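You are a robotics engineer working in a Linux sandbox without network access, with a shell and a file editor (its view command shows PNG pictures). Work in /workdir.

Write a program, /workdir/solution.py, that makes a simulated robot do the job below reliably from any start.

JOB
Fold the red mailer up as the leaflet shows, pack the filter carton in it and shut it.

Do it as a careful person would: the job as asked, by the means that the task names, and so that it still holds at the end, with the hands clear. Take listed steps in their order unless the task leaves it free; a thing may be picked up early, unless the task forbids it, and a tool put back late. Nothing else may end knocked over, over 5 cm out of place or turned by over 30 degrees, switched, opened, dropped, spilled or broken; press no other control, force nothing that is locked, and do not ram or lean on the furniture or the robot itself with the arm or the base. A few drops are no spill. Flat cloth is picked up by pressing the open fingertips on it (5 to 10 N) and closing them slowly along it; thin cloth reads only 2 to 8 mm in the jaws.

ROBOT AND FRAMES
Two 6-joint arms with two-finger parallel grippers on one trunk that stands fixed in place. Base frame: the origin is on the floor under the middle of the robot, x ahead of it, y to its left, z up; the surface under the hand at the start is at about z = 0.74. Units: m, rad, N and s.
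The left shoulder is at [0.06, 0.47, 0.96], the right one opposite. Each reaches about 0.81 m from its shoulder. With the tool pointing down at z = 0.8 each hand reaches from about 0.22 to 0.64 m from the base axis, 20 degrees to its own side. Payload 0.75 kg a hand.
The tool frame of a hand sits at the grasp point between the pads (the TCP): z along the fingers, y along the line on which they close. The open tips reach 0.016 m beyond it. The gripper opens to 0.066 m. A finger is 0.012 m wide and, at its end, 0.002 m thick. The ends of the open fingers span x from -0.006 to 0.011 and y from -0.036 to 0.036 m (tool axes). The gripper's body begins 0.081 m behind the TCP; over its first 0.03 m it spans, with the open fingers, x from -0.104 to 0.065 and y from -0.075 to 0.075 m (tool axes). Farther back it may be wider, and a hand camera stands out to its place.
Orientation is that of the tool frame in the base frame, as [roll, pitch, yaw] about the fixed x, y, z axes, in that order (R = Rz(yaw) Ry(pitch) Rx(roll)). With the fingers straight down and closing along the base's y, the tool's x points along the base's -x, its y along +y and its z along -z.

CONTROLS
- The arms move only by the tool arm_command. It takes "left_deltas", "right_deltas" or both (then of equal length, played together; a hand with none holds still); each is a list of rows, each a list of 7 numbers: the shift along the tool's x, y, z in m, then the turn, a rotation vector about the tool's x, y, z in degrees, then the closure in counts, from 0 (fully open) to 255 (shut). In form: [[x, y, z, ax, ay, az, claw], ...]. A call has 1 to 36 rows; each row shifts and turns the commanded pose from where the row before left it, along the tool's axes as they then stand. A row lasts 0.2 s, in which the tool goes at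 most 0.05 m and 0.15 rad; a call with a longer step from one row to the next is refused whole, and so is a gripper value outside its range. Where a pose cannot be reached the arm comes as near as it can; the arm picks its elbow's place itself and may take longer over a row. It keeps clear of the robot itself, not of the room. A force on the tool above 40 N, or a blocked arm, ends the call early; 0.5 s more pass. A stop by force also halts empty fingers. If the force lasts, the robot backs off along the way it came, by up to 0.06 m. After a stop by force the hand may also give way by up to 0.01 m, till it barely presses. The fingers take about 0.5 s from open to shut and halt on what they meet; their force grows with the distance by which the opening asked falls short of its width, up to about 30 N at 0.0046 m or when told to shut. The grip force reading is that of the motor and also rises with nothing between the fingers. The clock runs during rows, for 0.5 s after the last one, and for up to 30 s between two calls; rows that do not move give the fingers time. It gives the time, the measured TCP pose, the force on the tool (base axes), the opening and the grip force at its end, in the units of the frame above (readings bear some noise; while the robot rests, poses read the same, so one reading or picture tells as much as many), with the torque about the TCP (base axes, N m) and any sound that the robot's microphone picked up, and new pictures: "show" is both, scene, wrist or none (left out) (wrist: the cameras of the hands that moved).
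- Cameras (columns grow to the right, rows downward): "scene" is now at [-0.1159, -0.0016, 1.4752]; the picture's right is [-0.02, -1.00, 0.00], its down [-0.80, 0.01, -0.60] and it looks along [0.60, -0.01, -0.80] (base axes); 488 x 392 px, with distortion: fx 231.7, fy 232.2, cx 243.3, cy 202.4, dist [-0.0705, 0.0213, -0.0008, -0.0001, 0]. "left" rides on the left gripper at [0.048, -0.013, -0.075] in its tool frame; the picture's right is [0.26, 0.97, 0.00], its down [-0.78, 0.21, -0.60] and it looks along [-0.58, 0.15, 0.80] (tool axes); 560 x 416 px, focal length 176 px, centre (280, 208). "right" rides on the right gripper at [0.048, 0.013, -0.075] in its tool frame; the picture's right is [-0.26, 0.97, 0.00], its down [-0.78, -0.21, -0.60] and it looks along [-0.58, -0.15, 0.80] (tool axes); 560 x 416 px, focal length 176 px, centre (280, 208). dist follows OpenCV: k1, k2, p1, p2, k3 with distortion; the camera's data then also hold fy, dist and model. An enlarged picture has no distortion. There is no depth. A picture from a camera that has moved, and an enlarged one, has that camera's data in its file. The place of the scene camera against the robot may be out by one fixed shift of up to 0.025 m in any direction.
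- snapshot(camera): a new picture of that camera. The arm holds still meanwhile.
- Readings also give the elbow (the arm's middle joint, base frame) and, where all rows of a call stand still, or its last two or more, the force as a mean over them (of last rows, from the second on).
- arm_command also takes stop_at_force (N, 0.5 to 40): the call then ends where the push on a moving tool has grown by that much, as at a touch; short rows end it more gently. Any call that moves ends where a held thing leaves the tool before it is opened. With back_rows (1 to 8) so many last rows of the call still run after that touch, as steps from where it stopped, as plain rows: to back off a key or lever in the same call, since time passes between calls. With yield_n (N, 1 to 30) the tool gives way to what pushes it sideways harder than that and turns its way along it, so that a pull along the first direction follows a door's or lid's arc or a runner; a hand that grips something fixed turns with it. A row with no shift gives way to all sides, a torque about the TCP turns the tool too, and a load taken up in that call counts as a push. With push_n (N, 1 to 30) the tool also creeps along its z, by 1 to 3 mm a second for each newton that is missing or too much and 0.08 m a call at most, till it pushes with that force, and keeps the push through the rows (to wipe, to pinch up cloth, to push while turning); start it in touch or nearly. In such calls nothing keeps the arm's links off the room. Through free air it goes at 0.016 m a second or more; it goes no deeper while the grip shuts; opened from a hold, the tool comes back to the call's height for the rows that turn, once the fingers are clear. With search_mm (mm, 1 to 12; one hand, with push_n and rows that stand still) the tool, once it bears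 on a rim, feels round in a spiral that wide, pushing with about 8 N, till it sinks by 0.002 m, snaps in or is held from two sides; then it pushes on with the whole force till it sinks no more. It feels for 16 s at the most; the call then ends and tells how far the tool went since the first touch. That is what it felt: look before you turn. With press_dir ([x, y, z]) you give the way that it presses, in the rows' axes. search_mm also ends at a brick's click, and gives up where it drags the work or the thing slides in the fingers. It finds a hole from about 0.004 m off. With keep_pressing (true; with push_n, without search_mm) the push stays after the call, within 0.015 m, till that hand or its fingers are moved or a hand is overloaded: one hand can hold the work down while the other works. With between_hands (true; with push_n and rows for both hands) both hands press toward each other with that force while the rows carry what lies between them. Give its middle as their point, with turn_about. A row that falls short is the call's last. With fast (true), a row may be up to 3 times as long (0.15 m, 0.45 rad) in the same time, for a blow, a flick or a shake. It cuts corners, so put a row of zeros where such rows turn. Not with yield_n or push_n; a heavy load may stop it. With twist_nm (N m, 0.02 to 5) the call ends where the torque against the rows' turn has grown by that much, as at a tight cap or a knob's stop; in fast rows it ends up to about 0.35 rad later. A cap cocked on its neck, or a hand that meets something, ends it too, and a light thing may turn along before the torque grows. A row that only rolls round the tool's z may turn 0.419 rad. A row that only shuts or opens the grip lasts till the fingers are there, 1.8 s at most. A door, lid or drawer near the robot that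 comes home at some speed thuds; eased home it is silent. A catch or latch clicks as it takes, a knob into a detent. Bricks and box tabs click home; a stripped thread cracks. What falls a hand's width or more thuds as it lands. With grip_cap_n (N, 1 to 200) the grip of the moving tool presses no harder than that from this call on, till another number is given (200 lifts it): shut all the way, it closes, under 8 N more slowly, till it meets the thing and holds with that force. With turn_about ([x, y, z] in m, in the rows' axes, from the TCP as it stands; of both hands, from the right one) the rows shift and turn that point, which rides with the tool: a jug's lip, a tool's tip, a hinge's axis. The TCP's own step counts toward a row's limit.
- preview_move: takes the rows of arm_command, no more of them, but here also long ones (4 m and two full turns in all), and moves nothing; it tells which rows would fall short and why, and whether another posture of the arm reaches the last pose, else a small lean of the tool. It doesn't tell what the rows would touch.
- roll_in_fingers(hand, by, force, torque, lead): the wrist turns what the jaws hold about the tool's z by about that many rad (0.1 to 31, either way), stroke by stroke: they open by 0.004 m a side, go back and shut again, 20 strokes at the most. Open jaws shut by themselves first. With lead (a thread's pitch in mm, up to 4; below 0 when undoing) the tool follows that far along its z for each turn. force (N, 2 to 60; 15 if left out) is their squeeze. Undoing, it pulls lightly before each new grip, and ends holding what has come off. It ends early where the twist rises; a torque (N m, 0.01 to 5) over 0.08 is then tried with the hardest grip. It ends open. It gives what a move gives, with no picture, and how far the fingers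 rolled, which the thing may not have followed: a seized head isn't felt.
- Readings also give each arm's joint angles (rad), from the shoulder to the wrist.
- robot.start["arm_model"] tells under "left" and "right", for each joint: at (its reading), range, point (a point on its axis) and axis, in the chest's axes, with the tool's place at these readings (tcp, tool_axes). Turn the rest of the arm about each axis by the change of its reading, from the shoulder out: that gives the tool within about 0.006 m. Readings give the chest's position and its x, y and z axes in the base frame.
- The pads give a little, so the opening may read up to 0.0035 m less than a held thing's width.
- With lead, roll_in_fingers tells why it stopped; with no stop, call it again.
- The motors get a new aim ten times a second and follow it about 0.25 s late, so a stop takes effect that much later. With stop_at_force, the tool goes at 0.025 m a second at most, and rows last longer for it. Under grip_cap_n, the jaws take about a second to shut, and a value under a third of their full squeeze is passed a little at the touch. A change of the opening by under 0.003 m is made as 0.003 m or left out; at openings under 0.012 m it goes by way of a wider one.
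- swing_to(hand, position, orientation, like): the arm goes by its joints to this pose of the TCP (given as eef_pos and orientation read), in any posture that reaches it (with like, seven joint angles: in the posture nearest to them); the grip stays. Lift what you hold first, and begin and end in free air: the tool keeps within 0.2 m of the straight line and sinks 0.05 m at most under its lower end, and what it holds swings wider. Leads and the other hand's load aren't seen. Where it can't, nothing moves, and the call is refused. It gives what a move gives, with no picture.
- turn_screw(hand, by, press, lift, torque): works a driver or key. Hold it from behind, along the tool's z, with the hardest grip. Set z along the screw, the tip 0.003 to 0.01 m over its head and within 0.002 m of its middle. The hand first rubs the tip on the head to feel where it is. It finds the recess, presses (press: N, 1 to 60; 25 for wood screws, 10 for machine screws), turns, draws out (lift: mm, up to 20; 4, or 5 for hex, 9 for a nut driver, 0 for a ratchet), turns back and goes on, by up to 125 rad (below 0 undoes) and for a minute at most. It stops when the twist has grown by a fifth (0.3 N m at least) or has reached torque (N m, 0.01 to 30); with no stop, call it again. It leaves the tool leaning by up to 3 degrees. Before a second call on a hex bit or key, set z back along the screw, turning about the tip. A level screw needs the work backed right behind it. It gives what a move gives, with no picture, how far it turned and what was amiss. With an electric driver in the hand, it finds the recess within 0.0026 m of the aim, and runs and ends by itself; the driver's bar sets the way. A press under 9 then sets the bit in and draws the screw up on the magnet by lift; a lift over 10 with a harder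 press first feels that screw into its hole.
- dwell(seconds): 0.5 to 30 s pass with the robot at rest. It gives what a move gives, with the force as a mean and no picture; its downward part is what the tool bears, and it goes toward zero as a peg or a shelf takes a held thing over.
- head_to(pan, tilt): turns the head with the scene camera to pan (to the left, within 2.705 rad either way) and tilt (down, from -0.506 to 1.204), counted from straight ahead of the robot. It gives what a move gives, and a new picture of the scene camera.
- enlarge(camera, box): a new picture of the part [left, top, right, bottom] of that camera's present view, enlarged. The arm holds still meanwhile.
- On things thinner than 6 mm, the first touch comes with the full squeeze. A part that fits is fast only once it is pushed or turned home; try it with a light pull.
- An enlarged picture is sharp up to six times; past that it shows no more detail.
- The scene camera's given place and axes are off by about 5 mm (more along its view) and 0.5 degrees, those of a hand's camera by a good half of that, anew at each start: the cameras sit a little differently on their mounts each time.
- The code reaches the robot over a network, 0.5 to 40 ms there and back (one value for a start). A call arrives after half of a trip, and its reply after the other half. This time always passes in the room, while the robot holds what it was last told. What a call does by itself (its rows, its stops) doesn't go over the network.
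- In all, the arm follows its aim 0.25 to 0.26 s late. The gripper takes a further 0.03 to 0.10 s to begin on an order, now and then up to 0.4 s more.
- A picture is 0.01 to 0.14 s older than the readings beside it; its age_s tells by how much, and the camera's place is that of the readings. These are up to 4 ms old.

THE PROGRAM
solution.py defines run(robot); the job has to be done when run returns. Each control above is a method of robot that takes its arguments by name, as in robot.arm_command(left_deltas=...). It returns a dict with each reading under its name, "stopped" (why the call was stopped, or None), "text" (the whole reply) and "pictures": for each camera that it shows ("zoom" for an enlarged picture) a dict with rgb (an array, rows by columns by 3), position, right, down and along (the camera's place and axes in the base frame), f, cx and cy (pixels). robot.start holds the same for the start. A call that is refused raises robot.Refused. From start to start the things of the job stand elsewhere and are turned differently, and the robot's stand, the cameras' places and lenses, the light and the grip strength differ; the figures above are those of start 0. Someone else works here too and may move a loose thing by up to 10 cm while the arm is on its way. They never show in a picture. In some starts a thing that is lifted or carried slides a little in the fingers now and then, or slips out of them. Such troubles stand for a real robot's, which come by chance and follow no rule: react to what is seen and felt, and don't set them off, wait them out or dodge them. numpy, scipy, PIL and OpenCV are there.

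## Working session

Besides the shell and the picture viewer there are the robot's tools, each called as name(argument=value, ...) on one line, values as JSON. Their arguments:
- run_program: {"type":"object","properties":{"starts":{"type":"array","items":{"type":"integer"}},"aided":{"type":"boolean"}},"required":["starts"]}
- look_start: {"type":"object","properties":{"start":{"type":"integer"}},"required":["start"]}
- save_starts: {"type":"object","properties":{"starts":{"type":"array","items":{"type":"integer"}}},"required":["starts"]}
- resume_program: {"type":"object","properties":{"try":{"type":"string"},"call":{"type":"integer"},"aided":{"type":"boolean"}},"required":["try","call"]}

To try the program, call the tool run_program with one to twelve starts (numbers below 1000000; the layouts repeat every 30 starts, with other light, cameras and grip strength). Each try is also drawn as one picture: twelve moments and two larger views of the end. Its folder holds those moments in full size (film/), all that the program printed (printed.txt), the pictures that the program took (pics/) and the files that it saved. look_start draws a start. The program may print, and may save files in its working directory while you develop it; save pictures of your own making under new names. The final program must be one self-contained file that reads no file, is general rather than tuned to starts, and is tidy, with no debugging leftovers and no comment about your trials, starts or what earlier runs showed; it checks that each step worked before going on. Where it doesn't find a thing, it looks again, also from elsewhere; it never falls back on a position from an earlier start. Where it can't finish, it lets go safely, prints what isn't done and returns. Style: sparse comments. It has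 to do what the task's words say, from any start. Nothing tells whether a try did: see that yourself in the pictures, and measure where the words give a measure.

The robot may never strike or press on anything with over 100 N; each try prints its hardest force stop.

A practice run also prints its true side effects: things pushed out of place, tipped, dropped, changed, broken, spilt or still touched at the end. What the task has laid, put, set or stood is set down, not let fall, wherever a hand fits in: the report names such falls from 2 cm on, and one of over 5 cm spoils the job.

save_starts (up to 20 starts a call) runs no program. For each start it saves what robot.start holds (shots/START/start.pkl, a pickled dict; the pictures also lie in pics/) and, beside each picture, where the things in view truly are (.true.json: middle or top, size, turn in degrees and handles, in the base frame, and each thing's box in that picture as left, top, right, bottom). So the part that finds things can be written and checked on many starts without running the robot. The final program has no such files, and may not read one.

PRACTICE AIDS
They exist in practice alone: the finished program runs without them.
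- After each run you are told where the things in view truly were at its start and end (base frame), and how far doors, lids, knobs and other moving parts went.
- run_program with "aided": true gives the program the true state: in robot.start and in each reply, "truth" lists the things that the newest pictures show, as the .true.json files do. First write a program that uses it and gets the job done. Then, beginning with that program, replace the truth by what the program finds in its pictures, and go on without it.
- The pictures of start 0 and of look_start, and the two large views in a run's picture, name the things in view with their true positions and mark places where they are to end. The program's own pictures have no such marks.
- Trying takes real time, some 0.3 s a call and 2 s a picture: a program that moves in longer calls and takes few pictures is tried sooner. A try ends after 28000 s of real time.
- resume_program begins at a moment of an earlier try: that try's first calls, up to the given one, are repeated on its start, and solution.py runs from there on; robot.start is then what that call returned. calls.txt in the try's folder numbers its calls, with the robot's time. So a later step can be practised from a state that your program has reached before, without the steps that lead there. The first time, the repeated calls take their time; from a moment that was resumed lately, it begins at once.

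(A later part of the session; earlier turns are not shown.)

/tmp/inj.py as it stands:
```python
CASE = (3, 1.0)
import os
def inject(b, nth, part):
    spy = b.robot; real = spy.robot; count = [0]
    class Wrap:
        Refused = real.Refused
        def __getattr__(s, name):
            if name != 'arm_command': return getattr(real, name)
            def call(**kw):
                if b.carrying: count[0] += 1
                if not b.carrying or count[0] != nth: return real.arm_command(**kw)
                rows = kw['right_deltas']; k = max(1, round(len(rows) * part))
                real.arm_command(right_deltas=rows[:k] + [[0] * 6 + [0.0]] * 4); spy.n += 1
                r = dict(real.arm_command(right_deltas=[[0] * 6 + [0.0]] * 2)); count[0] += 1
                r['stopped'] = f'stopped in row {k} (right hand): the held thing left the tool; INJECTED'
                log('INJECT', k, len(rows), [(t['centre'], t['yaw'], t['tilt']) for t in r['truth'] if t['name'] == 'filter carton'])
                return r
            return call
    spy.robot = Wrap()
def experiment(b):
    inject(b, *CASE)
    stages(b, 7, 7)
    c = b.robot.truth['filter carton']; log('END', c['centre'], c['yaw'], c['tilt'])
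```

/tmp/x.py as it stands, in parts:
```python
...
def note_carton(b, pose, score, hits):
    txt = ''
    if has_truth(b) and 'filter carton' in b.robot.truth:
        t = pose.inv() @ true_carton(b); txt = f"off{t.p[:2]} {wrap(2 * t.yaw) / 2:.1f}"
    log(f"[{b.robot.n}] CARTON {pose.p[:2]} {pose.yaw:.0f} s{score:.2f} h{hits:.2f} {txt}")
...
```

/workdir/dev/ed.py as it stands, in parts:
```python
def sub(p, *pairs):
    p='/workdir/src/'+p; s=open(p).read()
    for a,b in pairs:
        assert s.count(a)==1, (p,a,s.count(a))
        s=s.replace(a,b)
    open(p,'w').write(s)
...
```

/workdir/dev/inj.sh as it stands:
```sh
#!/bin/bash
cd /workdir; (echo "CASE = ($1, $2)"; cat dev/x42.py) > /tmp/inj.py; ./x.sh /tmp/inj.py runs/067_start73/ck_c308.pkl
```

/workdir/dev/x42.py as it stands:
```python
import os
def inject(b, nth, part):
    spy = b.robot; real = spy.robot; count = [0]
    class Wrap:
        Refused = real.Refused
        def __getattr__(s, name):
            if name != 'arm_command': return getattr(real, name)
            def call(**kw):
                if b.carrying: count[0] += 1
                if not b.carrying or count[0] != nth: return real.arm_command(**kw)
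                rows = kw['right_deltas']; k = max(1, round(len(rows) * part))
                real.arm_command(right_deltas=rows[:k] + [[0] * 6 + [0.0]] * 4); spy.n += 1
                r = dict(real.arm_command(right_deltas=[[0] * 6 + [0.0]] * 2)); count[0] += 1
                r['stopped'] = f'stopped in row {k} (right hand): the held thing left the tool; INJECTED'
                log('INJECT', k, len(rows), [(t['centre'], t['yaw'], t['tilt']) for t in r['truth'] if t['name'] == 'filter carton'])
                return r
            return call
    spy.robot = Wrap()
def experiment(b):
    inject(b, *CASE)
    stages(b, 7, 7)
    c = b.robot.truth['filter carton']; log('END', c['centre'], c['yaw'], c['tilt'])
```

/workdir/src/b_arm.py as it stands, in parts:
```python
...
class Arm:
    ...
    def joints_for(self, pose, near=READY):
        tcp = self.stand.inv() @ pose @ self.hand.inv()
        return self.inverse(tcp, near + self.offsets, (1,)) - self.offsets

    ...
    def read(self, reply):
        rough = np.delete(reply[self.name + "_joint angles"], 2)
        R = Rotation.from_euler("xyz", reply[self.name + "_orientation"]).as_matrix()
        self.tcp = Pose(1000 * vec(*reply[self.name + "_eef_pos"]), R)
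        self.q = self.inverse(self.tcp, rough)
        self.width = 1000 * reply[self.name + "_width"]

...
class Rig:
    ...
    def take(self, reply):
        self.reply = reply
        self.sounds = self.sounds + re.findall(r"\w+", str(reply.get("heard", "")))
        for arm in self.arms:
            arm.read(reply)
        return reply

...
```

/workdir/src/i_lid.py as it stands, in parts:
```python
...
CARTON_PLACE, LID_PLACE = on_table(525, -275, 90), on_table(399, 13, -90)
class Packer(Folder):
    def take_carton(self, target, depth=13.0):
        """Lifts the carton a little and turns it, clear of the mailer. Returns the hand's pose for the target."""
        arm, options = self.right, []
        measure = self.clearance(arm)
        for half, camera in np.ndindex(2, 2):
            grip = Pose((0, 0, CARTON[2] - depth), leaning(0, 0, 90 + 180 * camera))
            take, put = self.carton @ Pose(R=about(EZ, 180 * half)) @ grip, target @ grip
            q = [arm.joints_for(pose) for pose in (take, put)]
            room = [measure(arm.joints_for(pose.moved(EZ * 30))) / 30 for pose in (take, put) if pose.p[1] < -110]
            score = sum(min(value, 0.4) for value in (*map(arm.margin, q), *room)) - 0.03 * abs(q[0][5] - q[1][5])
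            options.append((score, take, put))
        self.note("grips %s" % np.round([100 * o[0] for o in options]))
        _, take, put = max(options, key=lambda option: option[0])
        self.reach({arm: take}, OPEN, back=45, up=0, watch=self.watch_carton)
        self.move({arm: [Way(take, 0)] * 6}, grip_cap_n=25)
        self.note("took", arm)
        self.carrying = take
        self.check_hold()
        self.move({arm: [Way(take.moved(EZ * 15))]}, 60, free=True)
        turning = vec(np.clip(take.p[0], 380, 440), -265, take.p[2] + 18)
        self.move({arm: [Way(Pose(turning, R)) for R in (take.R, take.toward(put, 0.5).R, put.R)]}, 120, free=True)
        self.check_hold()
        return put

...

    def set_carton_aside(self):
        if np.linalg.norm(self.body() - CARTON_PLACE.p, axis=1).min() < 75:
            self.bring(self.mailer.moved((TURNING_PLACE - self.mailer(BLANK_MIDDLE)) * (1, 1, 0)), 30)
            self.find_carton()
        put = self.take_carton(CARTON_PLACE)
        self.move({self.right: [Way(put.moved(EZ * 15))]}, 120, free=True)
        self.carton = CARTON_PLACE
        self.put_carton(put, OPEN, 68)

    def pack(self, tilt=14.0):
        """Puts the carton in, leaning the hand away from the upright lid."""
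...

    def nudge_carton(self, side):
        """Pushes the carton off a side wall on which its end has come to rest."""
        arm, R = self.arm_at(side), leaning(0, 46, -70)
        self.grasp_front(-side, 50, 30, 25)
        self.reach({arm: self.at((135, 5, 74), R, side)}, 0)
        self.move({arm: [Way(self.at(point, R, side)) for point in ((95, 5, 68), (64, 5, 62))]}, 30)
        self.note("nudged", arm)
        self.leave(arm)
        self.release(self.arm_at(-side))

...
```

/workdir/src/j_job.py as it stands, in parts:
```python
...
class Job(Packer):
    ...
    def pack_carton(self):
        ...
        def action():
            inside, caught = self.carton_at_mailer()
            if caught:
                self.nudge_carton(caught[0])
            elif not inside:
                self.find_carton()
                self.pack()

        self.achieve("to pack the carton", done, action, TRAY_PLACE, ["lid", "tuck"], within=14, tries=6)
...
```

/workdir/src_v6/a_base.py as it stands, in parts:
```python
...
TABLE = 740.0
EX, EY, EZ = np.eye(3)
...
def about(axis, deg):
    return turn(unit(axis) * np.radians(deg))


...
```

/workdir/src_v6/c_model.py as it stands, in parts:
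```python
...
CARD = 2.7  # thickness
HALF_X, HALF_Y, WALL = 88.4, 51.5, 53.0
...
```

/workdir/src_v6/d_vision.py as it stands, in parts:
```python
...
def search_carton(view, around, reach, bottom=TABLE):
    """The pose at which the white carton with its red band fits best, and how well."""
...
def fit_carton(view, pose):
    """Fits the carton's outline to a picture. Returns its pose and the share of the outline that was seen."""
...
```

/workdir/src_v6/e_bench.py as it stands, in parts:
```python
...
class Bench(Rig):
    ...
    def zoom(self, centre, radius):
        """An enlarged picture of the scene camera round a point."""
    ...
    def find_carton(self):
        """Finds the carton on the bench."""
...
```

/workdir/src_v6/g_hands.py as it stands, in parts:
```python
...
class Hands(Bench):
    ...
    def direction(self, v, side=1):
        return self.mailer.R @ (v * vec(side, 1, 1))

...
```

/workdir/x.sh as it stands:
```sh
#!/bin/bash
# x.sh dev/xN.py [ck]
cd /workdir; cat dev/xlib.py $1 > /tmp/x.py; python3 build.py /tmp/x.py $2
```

```bash
cd /workdir && cut -c1-220 runs/074_start73/log.txt | head -70; ls runs/074_start73/pics | head -40; cat dev/devlib.py; cat dev/xlib.py
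```

```text
#### stage 7 pack the carton
[309] carton in the box 0.38 [ 47.  -21.1   2.7] 77 []  | d[-0.1 -1. ] 1 z1 t0 
[309] == to pack the carton  | d[-0.1 -1. ] 1 z1 t0 
[310] carton in the box 0.38 [ 47.  -21.1   2.7] 77 []  | d[-0.1 -1. ] 1 z1 t0 
[312] CARTON [ 525.4 -275.5] 90 s2.03 h0.70 off[ 0.8 -1.6] 1.2
[312] grips [79. 58. 59. 72.]  | d[-0.1 -1. ] 1 z1 t0 
[314] CARTON [ 525.2 -275.5] 90 s0.00 h0.77 off[ 0.7 -1.8] 1.1
[316] took r [293.2 113.8  12.5] err[ 1.8 -1.  -2.5] rot[-0.1 -0.   0.3] F[ 0.  -2.7  2.5] w49.0 | d[-0.1 -1. ] 1 z1 t0 
   JUMP 317 filter carton [0.523, -0.273, 0.754] 91.0 -> [0.525, -0.272, 0.772] 91.0 0 hands [[0.2961, 0.3094, 0.9549], [0.5219, -0.2685, 0.7861]]
   JUMP 318 filter carton [0.525, -0.272, 0.772] 91.0 -> [0.436, -0.259, 0.775] 2.0 14 hands [[0.2961, 0.3094, 0.9549], [0.4314, -0.249, 0.7907]]
INJECT 13 16 [([0.368, -0.066, 0.811], 2.0, 3)]
   JUMP 320 filter carton [0.436, -0.259, 0.775] 2.0 -> [0.368, -0.066, 0.811] 2.0 3 hands [[0.2961, 0.3094, 0.9549], [0.3606, -0.0423, 0.8591]]
   STOPPED 320 stopped in row 13 (right hand): the held thing left the tool;  [296.1 309.4 954.9] [360.6 -42.3 859.1]
[320] stopped: stopped in row 13 (right hand): the held thing left the tool; INJECTED  | d[-0.1 -1. ] 1 z1 t0 
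[323] t745 SEEN [403.8  13.1] -89 h0.85 front=90 back=89 tuck=15 Louter=90 Lwing=8 Router=90 | off[-0.1 -0.9] 0.7 
[324] carton in the box 1.24 [60.1  3.6  2.7] 95 [1]  | d[-0.1 -0.9] 1 z1 t0 
[324] == to pack the carton  | d[-0.1 -0.9] 1 z1 t0 
[325] carton in the box 1.25 [60.1  3.6  2.7] 95 [1]  | d[-0.1 -0.9] 1 z1 t0 
[329] gripped l [-46.7 -50.7  31.3] err[ 3.3  1.1 -0. ] rot[-0.1 -0.5  0.3] F[-1.5 -0.6  1.5] w2.0 | d[-0.1  0.1] 1 z2 t0 
[332] nudged r [64.9  5.8 62. ] err[0.9 0.8 0. ] rot[-0.4 -0.  -0.2] F[ 3.9 -3.4  1.3] w0.0 | d[-0.1  0.1] 1 z1 t0 front=90
[337] t778 SEEN [404.7  12.7] -89 h0.85 front=90 back=89 tuck=15 Louter=90 Lwing=8 Router=90 | off[-0.5 -0.8] 0.7 
[338] carton in the box 1.35 [60.   1.1  2.7] 89 [1]  | d[-0.5 -0.8] 1 z1 t0 
[338] == to pack the carton  | d[-0.5 -0.8] 1 z1 t0 
[339] carton in the box 1.35 [60.   1.1  2.7] 89 [1]  | d[-0.5 -0.8] 1 z1 t0 
[343] gripped l [-47.3 -51.   32.3] err[2.7 0.5 1. ] rot[ 0.3 -0.5 -0.1] F[-3.4 -1.8  1.9] w2.0 | d[0.5 0.2] 1 z2 t0 back=90
[346] nudged r [65.6  3.8 61.6] err[ 1.6 -1.2 -0.4] rot[-0.1  0.2 -0.3] F[ 3.6 -3.1  2.3] w0.0 | d[1.5 0.2] 1 z1 t0 lid=0
[351] t812 SEEN [405.4  11.6] -89 h0.82 front=90 back=89 tuck=15 Louter=90 Lwing=8 Router=90 | off[ 0.4 -0.4] 0.8 
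[352] carton in the box 1.37 [60.  -1.3  2.7] 89 [1]  | d[ 0.4 -0.4] 1 z1 t0 
[352] == to pack the carton  | d[ 0.4 -0.4] 1 z1 t0 
[353] carton in the box 1.37 [60.  -1.3  2.7] 89 [1]  | d[ 0.4 -0.4] 1 z1 t0 
[357] gripped l [-47.3 -52.   32.5] err[ 2.7 -0.6  1.2] rot[ 0.3 -0.3 -0.2] F[-4.5 -2.5  1.7] w1.8 | d[ 0.4 -0.4] 1 z2 t0 
[360] nudged r [65.1  4.2 62.6] err[ 1.1 -0.8  0.6] rot[-0.3 -0.1 -0.1] F[ 5.  -2.3  1.9] w0.0 | d[ 0.4 -0.4] -0 z1 t0 
[365] t845 SEEN [405.4  11. ] -89 h0.84 front=90 back=89 tuck=15 Louter=90 Lwing=8 Router=90 | off[-0.1 -0.5] -0.0 
[366] carton in the box 1.38 [60.  -1.1  2.7] 89 [1]  | d[-0.1 -0.5] -0 z1 t0 
[366] == to pack the carton  | d[-0.1 -0.5] -0 z1 t0 
[367] carton in the box 1.37 [60.  -1.1  2.7] 89 [1]  | d[-0.1 -0.5] -0 z1 t0 
[371] gripped l [-45.9 -52.3  32.2] err[ 4.1 -0.8  0.8] rot[ 0.2 -0.3 -0.4] F[-3.5 -2.8  0.6] w2.1 | d[-0.1 -1.5] 1 z2 t0 
[374] nudged r [65.1  4.7 62. ] err[ 1.1 -0.3 -0. ] rot[-0.4  0.1  0. ] F[ 4.5 -3.5  2.1] w0.0 | d[ 0.9 -0.5] -0 z1 t0 
[379] t879 SEEN [405.4  10.1] -89 h0.83 front=90 back=89 tuck=15 Louter=90 Lwing=8 Router=90 | off[-0.  -0.5] 0.3 
[380] carton in the box 1.41 [60.  -0.7  2.7] 89 [1]  | d[-0.  -0.5] 0 z1 t0 
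[380] == to pack the carton  | d[-0.  -0.5] 0 z1 t0 
[381] carton in the box 1.41 [60.  -0.7  2.7] 89 [1]  | d[-0.  -0.5] 0 z1 t0 
[385] gripped l [-47.9 -51.6  32.4] err[ 2.1 -0.1  1. ] rot[ 0.1 -0.3 -0.2] F[-5.  -3.9  1. ] w2.0 | d[-0.  -0.5] 0 z2 t0 
[388] nudged r [65.2  5.9 62.2] err[1.2 0.9 0.2] rot[ 0.1 -0.  -0.2] F[ 4.1 -3.4  1.4] w0.0 | d[1.  0.5] 0 z1 t0 
[393] t912 SEEN [406.1   9.1] -89 h0.83 front=90 back=89 tuck=15 Louter=90 Lwing=8 Router=90 | off[-0.1 -0.1] 0.3 
[394] carton in the box 1.38 [60.  -0.8  2.7] 89 [1]  | d[-0.1 -0.1] 0 z1 t0 
GAVE UP the robot did not manage to pack the carton
== checkpoint fail at call 394, t=912.2
END [0.363, -0.063, 0.81] -3.0 2
done: calls 394 real 313
358_zoom.json
358_zoom.png
359_zoom.json
359_zoom.png
360_zoom.json
360_zoom.png
361_zoom.json
361_zoom.png
362_zoom.json
362_zoom.png
364_zoom.json
364_zoom.png
373_zoom.json
373_zoom.png
374_zoom.json
374_zoom.png
375_zoom.json
375_zoom.png
377_zoom.json
377_zoom.png
388_zoom.json
388_zoom.png
389_zoom.json
389_zoom.png
390_zoom.json
390_zoom.png
392_zoom.json
392_zoom.png
403_zoom.json
403_zoom.png
404_zoom.json
404_zoom.png
405_zoom.json
405_zoom.png
407_zoom.json
407_zoom.png
418_zoom.json
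418_zoom.png
419_zoom.json
419_zoom.png


# ---- dev only
import pickle, base64, zlib, time, traceback
np.set_printoptions(precision=1, suppress=True, linewidth=200)
_LOG = open('log.txt', 'w')
def log(*a): print(*a, file=_LOG, flush=True)
class Spy:
    def __init__(s, robot, n=0):
        s.robot, s.start, s.n, s.Refused, s.truth, s.hist = robot, robot.start, n, robot.Refused, {}, []
        s.fresh = set(); s.note(robot.start)
    def note(s, r):
        if 'truth' in r:
            s.fresh = {t['name'] for t in r['truth']}
            for t in r['truth']:
                o = s.truth.get(t['name'])
                if o and t['name'] in ('red mailer', 'filter carton') and np.linalg.norm(np.subtract(o['centre'], t['centre'])) > 0.012:
                    log('   JUMP', s.n, t['name'], o['centre'], o['yaw'], '->', t['centre'], t['yaw'], t['tilt'], 'hands', [r.get(k + '_eef_pos') for k in ('left', 'right')])
            s.truth.update({t['name']: t for t in r['truth']})
    def __getattr__(s, name):
        def call(**kw):
            r = getattr(s.robot, name)(**kw); s.n += 1; s.note(r)
            for k in r:
                if not k.startswith(('left_', 'right_', 'left joints', 'right joints', 'taken', 'chest', 'head', 'time_s', 'text', 'pictures', 'truth', 'stopped')) and 'times' not in k and 'stops' not in k: log('   KEY', s.n, k, str(r[k])[:200])
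            if r.get('stopped'): log('   STOPPED', s.n, r['stopped'][:62], *(np.array(r.get(k + '_eef_pos')) * 1000 for k in ('left', 'right')))
            return r
        return call
def true_name(k):
    if isinstance(k, str): return 'red mailer ' + {'front': 'front wall', 'back': 'back wall', 'lid': 'lid', 'tuck': 'tuck flap'}[k]
    return 'red mailer ' + ('left ' if k[1] < 0 else 'right ') + {'outer': 'outer wall', 'top': 'wall top', 'inner': 'inner wall', 'wing': 'lid wing'}.get(k[0], k[0])
def short(k): return k if isinstance(k, str) else ('L' if k[1] < 0 else 'R') + k[0].replace('front ', 'f').replace('back ', 'b')
def true_angles(b):
    return {k: b.robot.truth[true_name(k)]['now'] for k in PANELS if k != 'floor' and true_name(k) in b.robot.truth}
def true_pose(b):
    m = b.robot.truth['red mailer']; return on_table(1000 * m['centre'][0], 1000 * m['centre'][1], m['yaw'])
def tr(b, tag=''):
    m = b.robot.truth.get('red mailer')
    if m: log(f'[{b.robot.n}] {tag} | box', np.array(m['centre']) * 1000, m['yaw'], m['tilt'], '' if 'red mailer' in b.robot.fresh else '(old)',
        ' '.join(f"{short(k)}={v:.0f}{'' if true_name(k) in b.robot.fresh else '?'}" for k, v in true_angles(b).items() if abs(v) > 1))
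def where(b, arm, tag=''):
    g = arm.flange(arm.goal) @ arm.hand; B = b.mailer.inv()
    log(f'[{b.robot.n}] {tag} {arm.name} at', B(arm.pose.p), 'err', B.R @ (arm.pose.p - g.p), 'F', b.reply[arm.name + '_force'], 'w %.1f' % arm.width)
def checkpoint(b, name, quiet=False):
    r, rep = b.robot, b.reply; b.robot = None; b.reply = {k: v for k, v in rep.items() if k not in ('pictures', 'truth')}
    b.scene.__dict__.pop('evidence', None); keep = {k: getattr(b.scene, k) for k in ('rgb', 'red')}; b.scene.rgb = None; b.scene.red = np.zeros(keep['red'].shape, bool)
    def plain(o):
        if isinstance(o, Arm): return ('@armref', o.name)
        if isinstance(o, Pose): return ('@pose', o.p, o.R)
        if isinstance(o, View): return ('@view', plain(o.__dict__))
        if isinstance(o, dict): return {k: plain(v) for k, v in o.items()}
        if isinstance(o, (list, tuple)) and type(o) in (list, tuple): return type(o)(plain(v) for v in o)
        return o
    st = (plain(b.__dict__), {a.name: plain(a.__dict__) for a in b.arms}, r.n, r.truth)
    open(f'ck_{name}.pkl', 'wb').write(zlib.compress(pickle.dumps(st)))
    b.robot, b.reply = r, rep; b.scene.__dict__.update(keep); quiet or log(f'== checkpoint {name} at call {r.n}, t={rep.get("time_s")}')
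def restore(cls, robot):
    d, arms, n, truth = pickle.loads(zlib.decompress(base64.b64decode(STATE)))
    spy = Spy(robot, n); spy.truth = {**truth, **spy.truth}
    b = cls.__new__(cls); A = {k: Arm.__new__(Arm) for k in arms}
    def live(o):
        if isinstance(o, tuple) and o and isinstance(o[0], str) and o[0][:1] == '@':
            if o[0] == '@armref': return A[o[1]]
            if o[0] == '@pose': return Pose(o[1], o[2])
            v = View.__new__(View); v.__dict__.update(live(o[1])); return v
        if isinstance(o, dict): return {k: live(v) for k, v in o.items()}
        if type(o) in (list, tuple): return type(o)(live(v) for v in o)
        return o
    for k in arms: A[k].__dict__.update(live(arms[k]))
    b.__dict__.update(dict(loose=list(CREASES), untouched=False, carton=None)); b.__dict__.update(live(d)); b.robot = spy
    b.angles = {**dict.fromkeys(CREASES, 0.0), **b.angles}
    return b
def run(robot):
    t0 = time.time(); cls = globals().get('Job', Packer)
    b = restore(cls, robot) if STATE else cls(Spy(robot))
    try: experiment(b)
    except Exception: log(traceback.format_exc()[-1200:]); print('EXC')
    log('done: calls', b.robot.n, 'real %.0f' % (time.time() - t0))
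DRY = False
def look(b, tag, P=(0, 30, 30), r=230):
    v = b.zoom(b.mailer(P), r); tr(b, tag); return v
def ang(b, k): return b.robot.truth[true_name(k)]['now']
def sync(b):
    t = true_pose(b)
    if not hasattr(b, 'shift'): b.shift = b.mailer @ t.inv()
    b.mailer = b.shift @ t; b.angles = true_angles(b)
def has_truth(b): return not DRY and 'red mailer' in b.robot.truth and hasattr(b, 'shift')
def note(b, tag, arm=None):
    if DRY: return
    txt = ''
    if tag.startswith('=='): checkpoint(b, 'c%d' % b.robot.n, True)
    if arm:
        g = b.planned(arm); B = b.mailer.inv()
        txt = f"{arm.name[0]} {B(arm.pose.p)} err{B.R @ (arm.pose.p - g.p)} rot{np.degrees(B.R @ rotvec_of(arm.pose.R @ g.R.T))} F{B.R @ vec(*b.reply[arm.name + '_force'])} w{arm.width:.1f}"
    if not has_truth(b): return log(f"[{b.robot.n}] {tag} {txt}")
    m = b.robot.truth['red mailer']
    t = b.mailer.inv() @ b.shift @ true_pose(b); now = true_angles(b); old = getattr(b, 'noted', {}); b.noted = {**now, **{k: v for k, v in old.items() if abs(now[k] - v) < 1}}
    log(f"[{b.robot.n}] {tag} {txt} | d{t.p[:2]} {t.yaw:.0f} z{m['centre'][2]*1000-740:.0f} t{m['tilt']}", ' '.join(f"{short(k)}={v:.0f}" for k, v in now.items() if abs(v - old.get(k, 0)) >= 1))
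def note_found(b):
    if 'red mailer' in b.robot.truth: b.shift = b.mailer @ true_pose(b).inv()
    log(f'[{b.robot.n}] found', b.mailer.p, '%.1f' % b.mailer.yaw, 'shift', (b.mailer.p - true_pose(b).p, wrap(b.mailer.yaw - true_pose(b).yaw)) if hasattr(b, 'shift') else '')
def note_calibration(b, arm, good):
    log(f'[{b.robot.n}] calibrated', arm.name, good, getattr(arm, 'quality', None), 'offs', np.degrees(arm.offsets), 'hand', arm.hand.p, np.degrees(rotvec_of(arm.hand.R)))
def note_sight(b, s):
    if DRY: return
    txt = ' '.join(f"{short(k)}={v:.0f}" for k, v in s.angles.items() if abs(v) > 3 and k in b.loose)
    if has_truth(b):
        t = s.pose.inv() @ b.shift @ true_pose(b); now = true_angles(b)
        txt += f" | off{t.p[:2]} {t.yaw:.1f} " + ' '.join(f"TRUE {short(k)}={v:.0f}" for k, v in now.items() if abs(v - s.angles[k]) > 3.5)
    log(f"[{b.robot.n}] t{b.reply.get('time_s', 0):.0f} SEEN {s.pose.p[:2]} {s.pose.yaw:.0f} h{s.hits:.2f} {txt}")
def true_carton(b):
    c = b.robot.truth['filter carton']; return b.shift @ on_table(1000 * c['centre'][0], 1000 * c['centre'][1], c['yaw'])
def note_carton(b, pose, score, hits):
    txt = ''
    if has_truth(b) and 'filter carton' in b.robot.truth:
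        t = pose.inv() @ true_carton(b); txt = f"off{t.p[:2]} {wrap(2 * t.yaw) / 2:.1f}"
    log(f"[{b.robot.n}] CARTON {pose.p[:2]} {pose.yaw:.0f} s{score:.2f} h{hits:.2f} {txt}")
for _f in (note, note_found, note_calibration, note_sight, note_carton): setattr(Rig, _f.__name__, _f)
def stages(b, first=0, last=99):
    for k, (name, go) in enumerate(b.stages()):
        if first <= k <= last:
            log('#### stage', k, name)
            try: go()
            except Failure as e:
                log('GAVE UP', e); print('GAVE UP', k, name, e); checkpoint(b, 'fail'); b.back_off(); return False
            checkpoint(b, str(k))
    print('stages done; robot s', b.reply.get('time_s')); return True
```

```bash
cd /workdir && python3 - <<'E'
from PIL import Image
import glob,os
fs=sorted(glob.glob('runs/074_start73/pics/*zoom.png'))
print([os.path.basename(f) for f in fs[:8]])
ims=[Image.open(f).convert('RGB') for f in (fs[3],fs[5],fs[6],fs[7])]
print([i.size for i in ims])
w,h=ims[0].size
M=Image.new('RGB',(2*w,2*h))
for k,i in enumerate(ims): M.paste(i.resize((w,h)),((k%2)*w,(k//2)*h))
M.save('pics/t.png')
E
```

```text
['358_zoom.png', '359_zoom.png', '360_zoom.png', '361_zoom.png', '362_zoom.png', '364_zoom.png', '373_zoom.png', '374_zoom.png']
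[(488, 392), (488, 392), (488, 392), (488, 392)]
```

View /workdir/pics/t.png

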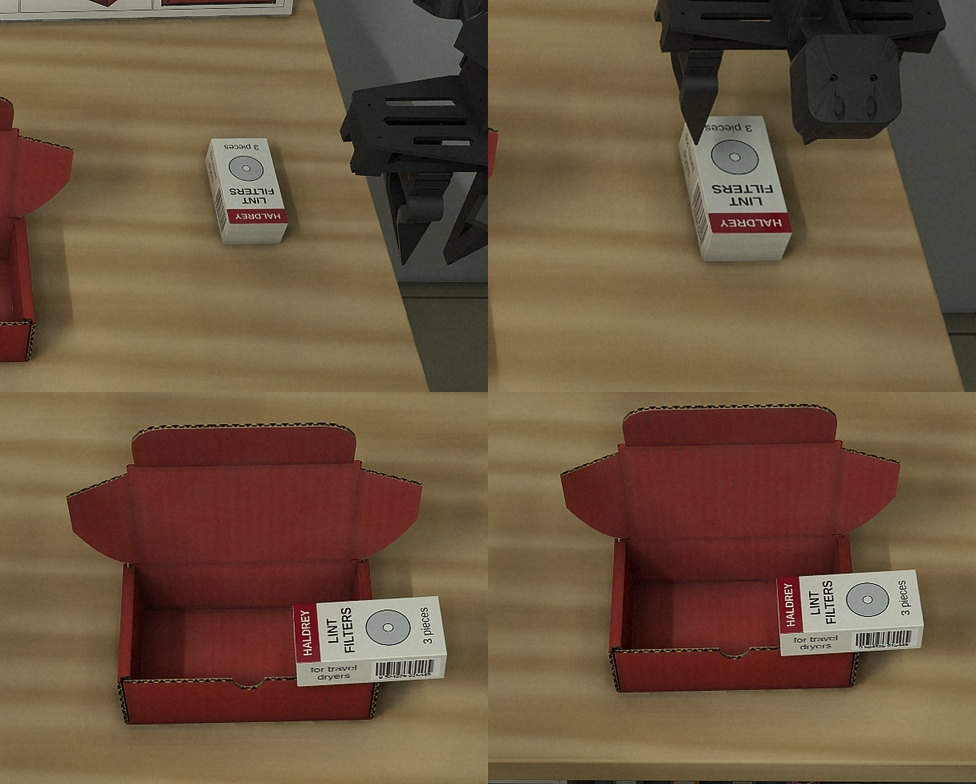

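```bash
cd /workdir && grep -l "nudged" runs/*/log.txt; ls runs/057_start35/pics | tail -20; cat runs/074_start73/pics/374_zoom.json; grep -n "nudged" -B8 -A4 runs/06*/log.txt | cut -c1-200 | head -60
```

```text
runs/066_start22/log.txt
runs/074_start73/log.txt
351_zoom.json
351_zoom.png
362_zoom.json
362_zoom.png
363_zoom.json
363_zoom.png
365_zoom.json
365_zoom.png
371_zoom.json
371_zoom.png
373_zoom.json
373_zoom.png
374_zoom.json
374_zoom.png
375_zoom.json
375_zoom.png
376_left.json
376_left.png
378_right.json
378_right.png
{"position": [-0.1201, 0.0001, 1.4706], "right": [0.0008, -1.0, 0.0], "down": [-0.83, -0.0007, -0.5578], "along": [0.5578, 0.0005, -0.83], "f": 1138.9, "cx": 262.8, "cy": 275.8, "age_s": 0.017}runs/066_start22/log.txt-15-   JUMP 312 red mailer [0.393, 0.015, 0.741] -89.0 -> [0.378, 0.011, 0.741] -88.0 0 hands [[0.2851, 0.307, 0.9551], [0.3687, -0.0308, 0.8725]]
runs/066_start22/log.txt-16-   JUMP 312 filter carton [0.399, -0.025, 0.804] -1.0 -> [0.374, -0.029, 0.785] -7.0 37 hands [[0.2851, 0.307, 0.9551], [0.3687, -0.0308, 0.8725]]
runs/066_start22/log.txt-17-[315] t729 SEEN [396.2   7. ] -88 h0.78 front=90 back=88 lid=-4 tuck=15 Louter=90 Lwing=9 Router=90 | off[ 0.1 -0.4] 0.5 TRUE tuck=42
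runs/066_start22/log.txt-18-[316] carton in the box 1.70 [38.  16.3  2.7] 106  | d[ 0.1 -0.4] 0 z1 t0 back=89 lid=-5 tuck=42
runs/066_start22/log.txt-19-[316] == to pack the carton  | d[ 0.1 -0.4] 0 z1 t0 
runs/066_start22/log.txt-20-[317] carton in the box 1.69 [38.  16.3  2.7] 106  | d[ 0.1 -0.4] 0 z1 t0 
runs/066_start22/log.txt-21-[321] gripped l [-47.8 -51.5  28.4] err[ 2.2 -0.1 -3. ] rot[-0.3 -0.  -0.1] F[-3.2 -2.1  1.1] w2.2 | d[0.1 0.6] 0 z2 t0 
runs/066_start22/log.txt-22-   JUMP 324 filter carton [0.375, -0.029, 0.784] -6.0 -> [0.375, -0.018, 0.757] 1.0 0 hands [[0.3251, 0.0647, 0.7796], [0.3926, -0.0698, 0.8165]]
runs/066_start22/log.txt:23:[324] nudged r [65.4  7.3 60.8] err[ 1.4  2.3 -1.2] rot[-0.1 -0.3 -0.4] F[ 4.4 -4.   2.5] w0.0 | d[1.1 0.6] 0 z1 t0 
runs/066_start22/log.txt-24-[329] t760 SEEN [397.6   5.8] -88 h0.76 front=91 back=89 lid=-4 tuck=15 Louter=90 Lwing=9 Router=90 | off[-0.1 -0.7] -0.0 TRUE tuck=42
runs/066_start22/log.txt-25-[330] carton in the box 1.77 [27.6  1.4  2.7] 88  | d[-0.1 -0.7] -0 z1 t0 
runs/066_start22/log.txt-26-[330] == to pack the carton  | d[-0.1 -0.7] -0 z1 t0 
runs/066_start22/log.txt-27-[331] carton in the box 1.76 [27.6  1.4  2.7] 88  | d[-0.1 -0.7] -0 z1 t0 
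runs/066_start22/log.txt-28-[335] gripped l [-47.9 -51.   31.1] err[ 2.1  0.2 -0.2] rot[ 0.2 -0.3  0.1] F[-3.2 -2.4  1. ] w1.9 | d[-0.   0.3] -0 z2 t0 
runs/066_start22/log.txt:29:[338] nudged r [63.9  8.3 64. ] err[-0.1  3.3  2. ] rot[-0.1 -0.  -0.7] F[ 5.3 -3.5  2.7] w0.0 | d[1.  1.2] 1 z1 t0 
runs/066_start22/log.txt-30-[343] t792 SEEN [399.7   4.9] -87 h0.75 front=91 back=89 lid=-4 tuck=15 Louter=90 Lwing=9 Router=90 | off[ 0.  -0.9] 0.4 TRUE tuck=42
runs/066_start22/log.txt-31-[344] carton in the box 1.75 [27.3 -3.9  2.7] 87  | d[ 0.  -0.9] 0 z1 t0 
runs/066_start22/log.txt-32-[344] == to pack the carton  | d[ 0.  -0.9] 0 z1 t0 
runs/066_start22/log.txt-33-[345] carton in the box 1.75 [27.3 -3.9  2.7] 87  | d[ 0.  -0.9] 0 z1 t0 
runs/066_start22/log.txt-34-[349] gripped l [-48.2 -51.2  31.5] err[1.8 0.  0.1] rot[ 0.  -0.   0.1] F[-3.4 -1.9  0.1] w1.9 | d[0.1 0.1] 0 z2 t0 
runs/066_start22/log.txt:35:[352] nudged r [64.1  7.8 62.9] err[0.1 2.8 0.9] rot[ 0.2  0.  -0.4] F[ 4.8 -3.7  2.4] w0.0 | d[1.1 1.1] 1 z1 t0 
runs/066_start22/log.txt-36-[357] t823 SEEN [401.7   4.2] -86 h0.76 front=91 back=89 lid=-4 tuck=15 Louter=90 Lwing=9 Router=90 | off[ 0.3 -0.9] 0.6 TRUE tuck=42
runs/066_start22/log.txt-37-[358] carton in the box 1.74 [27.4 -1.7  2.7] 86  | d[ 0.3 -0.9] 1 z1 t0 
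runs/066_start22/log.txt-38-[358] == to pack the carton  | d[ 0.3 -0.9] 1 z1 t0 
runs/066_start22/log.txt-39-[359] carton in the box 1.74 [27.6  0.8  2.7] 86  | d[ 0.3 -0.9] 1 z1 t0 
runs/066_start22/log.txt-40-[363] gripped l [-48.2 -51.   30.4] err[ 1.8  0.2 -1. ] rot[ 0.   0.  -0.1] F[-1.3 -0.   0.8] w1.9 | d[0.3 0.1] -0 z2 t0 front=90
runs/066_start22/log.txt:41:[366] nudged r [64.5  7.5 63.7] err[0.5 2.5 1.7] rot[ 0.2  0.2 -0.5] F[ 4.3 -3.7  2.2] w0.0 | d[0.4 1.1] 1 z2 t0 
runs/066_start22/log.txt-42-[371] t854 SEEN [403.2   3.5] -86 h0.76 front=91 back=89 lid=-4 tuck=15 Louter=90 Lwing=9 Router=90 | off[-0.4 -0.4] 0.3 TRUE tuck=42
runs/066_start22/log.txt-43-[372] carton in the box 1.73 [27.6  0.6  2.7] 86  | d[-0.4 -0.4] 0 z1 t0 
runs/066_start22/log.txt-44-[372] == to pack the carton  | d[-0.4 -0.4] 0 z1 t0 
runs/066_start22/log.txt-45-[373] carton in the box 1.73 [27.6  0.6  2.7] 86  | d[-0.4 -0.4] 0 z1 t0 
runs/066_start22/log.txt-46-[377] gripped l [-46.6 -52.1  29.6] err[ 3.4 -1.  -1.7] rot[ 0.1 -0.3 -0.4] F[-0.7 -0.9  1. ] w1.9 | d[ 0.6 -1.4] -1 z2 t0 
runs/066_start22/log.txt:47:[380] nudged r [65.1  6.8 63.5] err[1.1 1.8 1.5] rot[ 0.   0.1 -0.7] F[ 4.9 -4.2  2.8] w0.0 | d[ 0.6 -0.4] 0 z1 t0 
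runs/066_start22/log.txt-48-[385] t885 SEEN [403.5   2.2] -86 h0.75 front=91 back=89 lid=-4 tuck=15 Louter=90 Lwing=9 Router=90 | off[ 0.3 -0.7] 0.5 TRUE tuck=42
runs/066_start22/log.txt-49-[386] carton in the box 1.74 [27.6  0.7  2.7] 86  | d[ 0.3 -0.7] 1 z1 t0 
runs/066_start22/log.txt-50-GAVE UP the robot did not manage to pack the carton
runs/066_start22/log.txt-51-== checkpoint fail at call 386, t=885.2
```

```bash
cd /workdir && cp -r src src_v7pre && python3 - <<'E'
exec(open('dev/ed.py').read())
sub('i_lid.py',
('''    def take_carton(self, target, depth=13.0):''','''    def take_carton(self, target, lean=0.0, depth=13.0):'''),
('''            q = [arm.joints_for(pose) for pose in (take, put)]
''','''            take.R = about(self.direction(EX), lean) @ take.R
            q = [arm.joints_for(pose) for pose in (take, put)]
'''),
('''    def set_carton_aside(self):''','''    def set_carton_aside(self, lean=0.0):'''),
('''        put = self.take_carton(CARTON_PLACE)
''','''        put = self.take_carton(CARTON_PLACE, lean)
'''),
('''    def nudge_carton(self, side):
        """Pushes the carton off a side wall on which its end has come to rest."""
''','''    def lift_carton_off(self):
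        """Takes the carton from the top of the walls. Returns False if it doesn't lie level there."""
        view = self.zoom(self.mailer((0, 0, WALL)), 170)
        score, pose = search_carton(view, self.mailer.p, 110, TABLE + WALL + CARD)
        pose, hits = fit_carton(view, pose)
        self.note_carton(pose, score, hits)
        if score < 1.6 or hits < 0.4:
            return False
        self.carton = pose
        self.set_carton_aside(lean=8)
        return True

    def nudge_carton(self, side):
        """Pushes the carton off a side wall on which its end has come to rest."""
'''))
sub('j_job.py',
('''            if caught:
                self.nudge_carton(caught[0])
            elif not inside:
                self.find_carton()
                self.pack()
''','''            if not inside and not caught:
                self.find_carton()
                self.pack()
            elif caught and (inside or not self.lift_carton_off()):
                self.nudge_carton(caught[0])
'''))
E
dev/inj.sh 3 0.8
```

```text
resume at call 308
```

resume_program(try="067_start73", call=308, aided=true)

```text
start 73: the program ran to its end; ended at 806 s after 50 calls; force stops 0; side effects: none; picture: runs/076_start73/film.png
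truly, at the start (base frame, m): red mailer middle [0.401, -0.014, 0.741], turned 135.0 degrees; filter carton middle [0.397, -0.32, 0.754], turned 63.0 degrees; red mailer inside top [0.398, -0.017, 0.743], turned 135.0 degrees; red mailer right outer wall middle [0.319, 0.067, 0.741], turned to -0.0 degrees (shut 90.0, open 0.0); red mailer right wall top middle [0.298, 0.088, 0.741], turned to -0.0 degrees (shut 90.0, open 0.0); red mailer right front ear middle [0.378, 0.116, 0.741], turned to -0.0 degrees (shut 90.0, open 0.0); red mailer right inner wall middle [0.277, 0.108, 0.741], turned to -0.0 degrees (shut 90.0, open 0.0); red mailer right back ear middle [0.271, 0.007, 0.741], turned to 0.0 degrees (shut 90.0, open 0.0); red mailer front wall middle [0.455, 0.042, 0.741], turned to 0.0 degrees (shut 90.0, open 0.0); red mailer back wall middle [0.346, -0.07, 0.741], turned to -0.0 degrees (shut 90.0, open 0.0); red mailer right lid wing middle [0.224, -0.057, 0.741], turned to -0.0 degrees (shut 90.0, open 0.0); red mailer lid middle [0.293, -0.124, 0.741], turned to -0.0 degrees (shut 90.0, open 0.0); red mailer left outer wall middle [0.483, -0.095, 0.741], turned to -0.0 degrees (shut 90.0, open 0.0); red mailer left front ear middle [0.531, -0.034, 0.741], turned to -0.0 degrees (shut 90.0, open 0.0); red mailer left back ear middle [0.424, -0.144, 0.741], turned to 0.0 degrees (shut 90.0, open 0.0); red mailer left lid wing middle [0.361, -0.192, 0.741], turned to 0.0 degrees (shut 90.0, open 0.0)
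truly, at the end (base frame, m): red mailer middle [0.392, 0.016, 0.741], turned -88.0 degrees; filter carton middle [0.402, 0.017, 0.757], turned -178.0 degrees; red mailer inside top [0.396, 0.016, 0.743], turned -88.0 degrees; red mailer left lid wing middle [0.441, 0.114, 0.845], turned to 7.6 degrees (shut 90.0, open 0.0); red mailer left wall top middle [0.389, 0.101, 0.795], turned to 83.8 degrees (shut 90.0, open 0.0); red mailer left front ear middle [0.36, 0.1, 0.767], turned to 89.4 degrees (shut 90.0, open 0.0); red mailer right lid wing middle [0.45, -0.078, 0.845], turned to 0.3 degrees (shut 90.0, open 0.0); red mailer left outer wall middle [0.389, 0.105, 0.768], turned to 89.5 degrees (shut 90.0, open 0.0); red mailer left inner wall middle [0.389, 0.098, 0.77], turned to 95.4 degrees (shut 90.0, open 0.0); red mailer right wall top middle [0.395, -0.069, 0.795], turned to 83.8 degrees (shut 90.0, open 0.0); red mailer right front ear middle [0.365, -0.07, 0.767], turned to 89.4 degrees (shut 90.0, open 0.0); red mailer right outer wall middle [0.395, -0.072, 0.768], turned to 89.5 degrees (shut 90.0, open 0.0); red mailer right inner wall middle [0.395, -0.065, 0.77], turned to 95.4 degrees (shut 90.0, open 0.0); hair towel middle [0.476, 0.476, 0.763], its own corners [[0.456, 0.467, 0.745], [0.582, 0.379, 0.748], [0.567, 0.56, 0.745], [0.365, 0.612, 0.745]], 33% lying open; red mailer right back ear middle [0.425, -0.068, 0.767], turned to 89.4 degrees (shut 90.0, open 0.0); red mailer tuck flap middle [0.444, 0.018, 0.916], turned to 15.1 degrees (shut 90.0, open 0.0)
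truly, parts that move: red mailer right outer wall turns from 90 (shut) to 0 (open) degrees: -0 at the start, -0 to 89.5 on the way, 89.5 at the end; red mailer right wall top turns from 90 (shut) to 0 (open) degrees: -0 at the start, -0 to 83.8 on the way, 83.8 at the end; red mailer right front ear turns from 90 (shut) to 0 (open) degrees: -0 at the start, -0 to 89.4 on the way, 89.4 at the end; red mailer right inner wall turns from 90 (shut) to 0 (open) degrees: -0 at the start, -0 to 95.5 on the way, 95.4 at the end; red mailer right back ear turns from 90 (shut) to 0 (open) degrees: 0 at the start, 0 to 89.4 on the way, 89.4 at the end; red mailer front wall turns from 90 (shut) to 0 (open) degrees: 0 at the start, 0 to 89.3 on the way, 89 at the end; red mailer back wall turns from 90 (shut) to 0 (open) degrees: -0 at the start, -0 to 89.3 on the way, 88.9 at the end; red mailer right lid wing turns from 90 (shut) to 0 (open) degrees: -0 at the start, -0 to 0.3 on the way, 0.3 at the end
Broke off trying to pack the carton: stopped in row 13 (right hand): the held thing left the tool; INJECTED
stages done; robot s 803.2
```

```bash
cd /workdir && cut -c1-220 runs/076_start73/log.txt | head -70
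```

```text
#### stage 7 pack the carton
[309] carton in the box 0.38 [ 47.  -21.1   2.7] 77 []  | d[-0.1 -1. ] 1 z1 t0 
[309] == to pack the carton  | d[-0.1 -1. ] 1 z1 t0 
[310] carton in the box 0.38 [ 47.  -21.1   2.7] 77 []  | d[-0.1 -1. ] 1 z1 t0 
[312] CARTON [ 525.4 -275.5] 90 s2.03 h0.70 off[ 0.8 -1.6] 1.2
[312] grips [79. 58. 59. 72.]  | d[-0.1 -1. ] 1 z1 t0 
[314] CARTON [ 525.2 -275.5] 90 s0.00 h0.77 off[ 0.7 -1.8] 1.1
[316] took r [293.9 114.   12.3] err[ 2.5 -0.8 -2.7] rot[-0.1 -0.3  0.2] F[ 1.6 -5.1  1.7] w49.0 | d[-0.1 -1. ] 1 z1 t0 
   JUMP 317 filter carton [0.523, -0.273, 0.754] 91.0 -> [0.525, -0.272, 0.772] 91.0 0 hands [[0.2961, 0.3094, 0.9549], [0.5221, -0.2688, 0.7858]]
   JUMP 318 filter carton [0.525, -0.272, 0.772] 91.0 -> [0.436, -0.259, 0.776] 2.0 14 hands [[0.2961, 0.3094, 0.9549], [0.4317, -0.2489, 0.7903]]
INJECT 13 16 [([0.37, -0.065, 0.811], 2.0, 3)]
   JUMP 320 filter carton [0.436, -0.259, 0.776] 2.0 -> [0.37, -0.065, 0.811] 2.0 3 hands [[0.2961, 0.3094, 0.9549], [0.3603, -0.0415, 0.8586]]
   STOPPED 320 stopped in row 13 (right hand): the held thing left the tool;  [296.1 309.4 954.9] [360.3 -41.5 858.6]
[320] stopped: stopped in row 13 (right hand): the held thing left the tool; INJECTED  | d[-0.1 -1. ] 1 z1 t0 
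[323] t745 SEEN [403.7  13.1] -89 h0.86 front=90 back=89 tuck=15 Louter=90 Lwing=8 Router=90 | off[-0.1 -0.8] 0.7 
[324] carton in the box 1.25 [60.2  6.1  2.7] 95 [1]  | d[-0.1 -0.8] 1 z1 t0 
[324] == to pack the carton  | d[-0.1 -0.8] 1 z1 t0 
[325] carton in the box 1.26 [60.2  6.1  2.7] 95 [1]  | d[-0.1 -0.8] 1 z1 t0 
[326] CARTON [374.4 -68. ] 3 s2.04 h0.65 off[-0.5 -0.8] -0.6
[326] grips [97. 75. 88. 78.]  | d[-0.1 -0.8] 1 z1 t0 
[328] CARTON [374.8 -68.2] 3 s0.00 h0.47 off[-0.9 -0.6] -1.1
[330] took r [ 84.2 -30.2  66.9] err[ 3.7  1.  -3.8] rot[ 0.  -0.4 -0.1] F[0.4 0.7 3.9] w50.5 | d[-0.1 -0.8] 1 z1 t0 
   JUMP 331 filter carton [0.371, -0.064, 0.811] 3.0 -> [0.371, -0.061, 0.828] 3.0 1 hands [[0.296, 0.3094, 0.9549], [0.3687, -0.0564, 0.8407]]
   JUMP 332 filter carton [0.371, -0.061, 0.828] 3.0 -> [0.375, -0.263, 0.832] 90.0 8 hands [[0.296, 0.3094, 0.9549], [0.3764, -0.2603, 0.8435]]
   JUMP 333 filter carton [0.375, -0.263, 0.832] 90.0 -> [0.518, -0.273, 0.774] 91.0 8 hands [[0.296, 0.3094, 0.9549], [0.5185, -0.2702, 0.7858]]
[335] down r [294.9 112.1  13.5] err[ 4.1 -2.5 -1.5] rot[-0.5 -0.5  0.3] F[ 1.1 -2.3  5. ] w50.5 | d[-0.1 -0.8] 1 z1 t0 
[338] t774 SEEN [403.7  13. ] -89 h0.95 front=90 back=89 tuck=15 Louter=90 Lwing=8 Router=90 | off[-0.1 -0.8] 0.7 
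[339] carton in the box 0.38 [ 47.  -21.1   2.7] 77 []  | d[-0.1 -0.8] 1 z1 t0 
[339] == to pack the carton  | d[-0.1 -0.8] 1 z1 t0 
[340] carton in the box 0.38 [ 47.  -21.1   2.7] 77 []  | d[-0.1 -0.8] 1 z1 t0 
[342] CARTON [ 519.3 -279.6] 90 s2.02 h0.74 off[ 0.8 -1.7] 0.9
[342] grips [79. 78. 80. 71.]  | d[-0.1 -0.8] 1 z1 t0 
[344] CARTON [ 519.4 -279.6] 90 s0.00 h0.76 off[ 0.8 -1.6] 0.9
[346] took r [297.3 108.6  11.5] err[ 2.1 -0.2 -3.5] rot[-0.1 -0.1 -0. ] F[ 1.  -3.   2.8] w49.0 | d[-0.1 -0.8] 1 z1 t0 
   JUMP 347 filter carton [0.517, -0.277, 0.754] 91.0 -> [0.519, -0.276, 0.773] 91.0 1 hands [[0.2959, 0.3094, 0.9549], [0.5239, -0.2724, 0.7855]]
   JUMP 348 filter carton [0.519, -0.276, 0.773] 91.0 -> [0.437, -0.261, 0.774] -178.0 14 hands [[0.2959, 0.3094, 0.9549], [0.4325, -0.2501, 0.7884]]
   JUMP 349 filter carton [0.437, -0.261, 0.774] -178.0 -> [0.361, 0.017, 0.844] -178.0 14 hands [[0.2959, 0.3094, 0.9549], [0.357, 0.0272, 0.8594]]
[349] over r [ -1.4 -37.3 101.6] err[-1.4 -1.6  0.7] rot[0.1 0.2 0. ] F[ 7.3 -3.2 -0.7] w49.0 | d[-0.1 -0.8] 1 z1 t0 
   JUMP 351 filter carton [0.361, 0.017, 0.844] -178.0 -> [0.38, 0.016, 0.813] -178.0 13 hands [[0.2959, 0.3094, 0.9549], [0.3754, 0.027, 0.8279]]
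[351] entering r [ -0.2 -18.8  70.1] err[-0.2  0.2  0.2] rot[-0.1 -0.  -0.2] F[ 7.1 -3.2  1. ] w49.0 | d[-0.1 -0.8] 1 z1 t0 
   JUMP 352 filter carton [0.38, 0.016, 0.813] -178.0 -> [0.398, 0.017, 0.776] -178.0 14 hands [[0.2959, 0.3094, 0.9549], [0.3929, 0.0285, 0.7914]]
[353] down r [-1.3  3.9 24.4] err[-1.3  2.3  1.1] rot[0.2 0.3 0. ] F[ 8.1 -4.3  2.2] w49.0 | d[-0.1 -0.8] 1 z1 t0 lid=-2
[357] t803 SEEN [396.5  12.3] -88 h0.92 front=89 back=88 tuck=15 Louter=90 Lwing=8 Router=90 | off[ 0.2 -0.6] 0.5 
[358] carton in the box 1.98 [ 0.3 10.   2.7] -86 []  | d[ 0.2 -0.6] 1 z1 t0 
== checkpoint 7 at call 358, t=803.2
END [0.402, 0.017, 0.757] -178.0 0
done: calls 358 real 111
```

```bash
cd /workdir && dev/inj.sh 3 0.88
```

```text
resume at call 308
```

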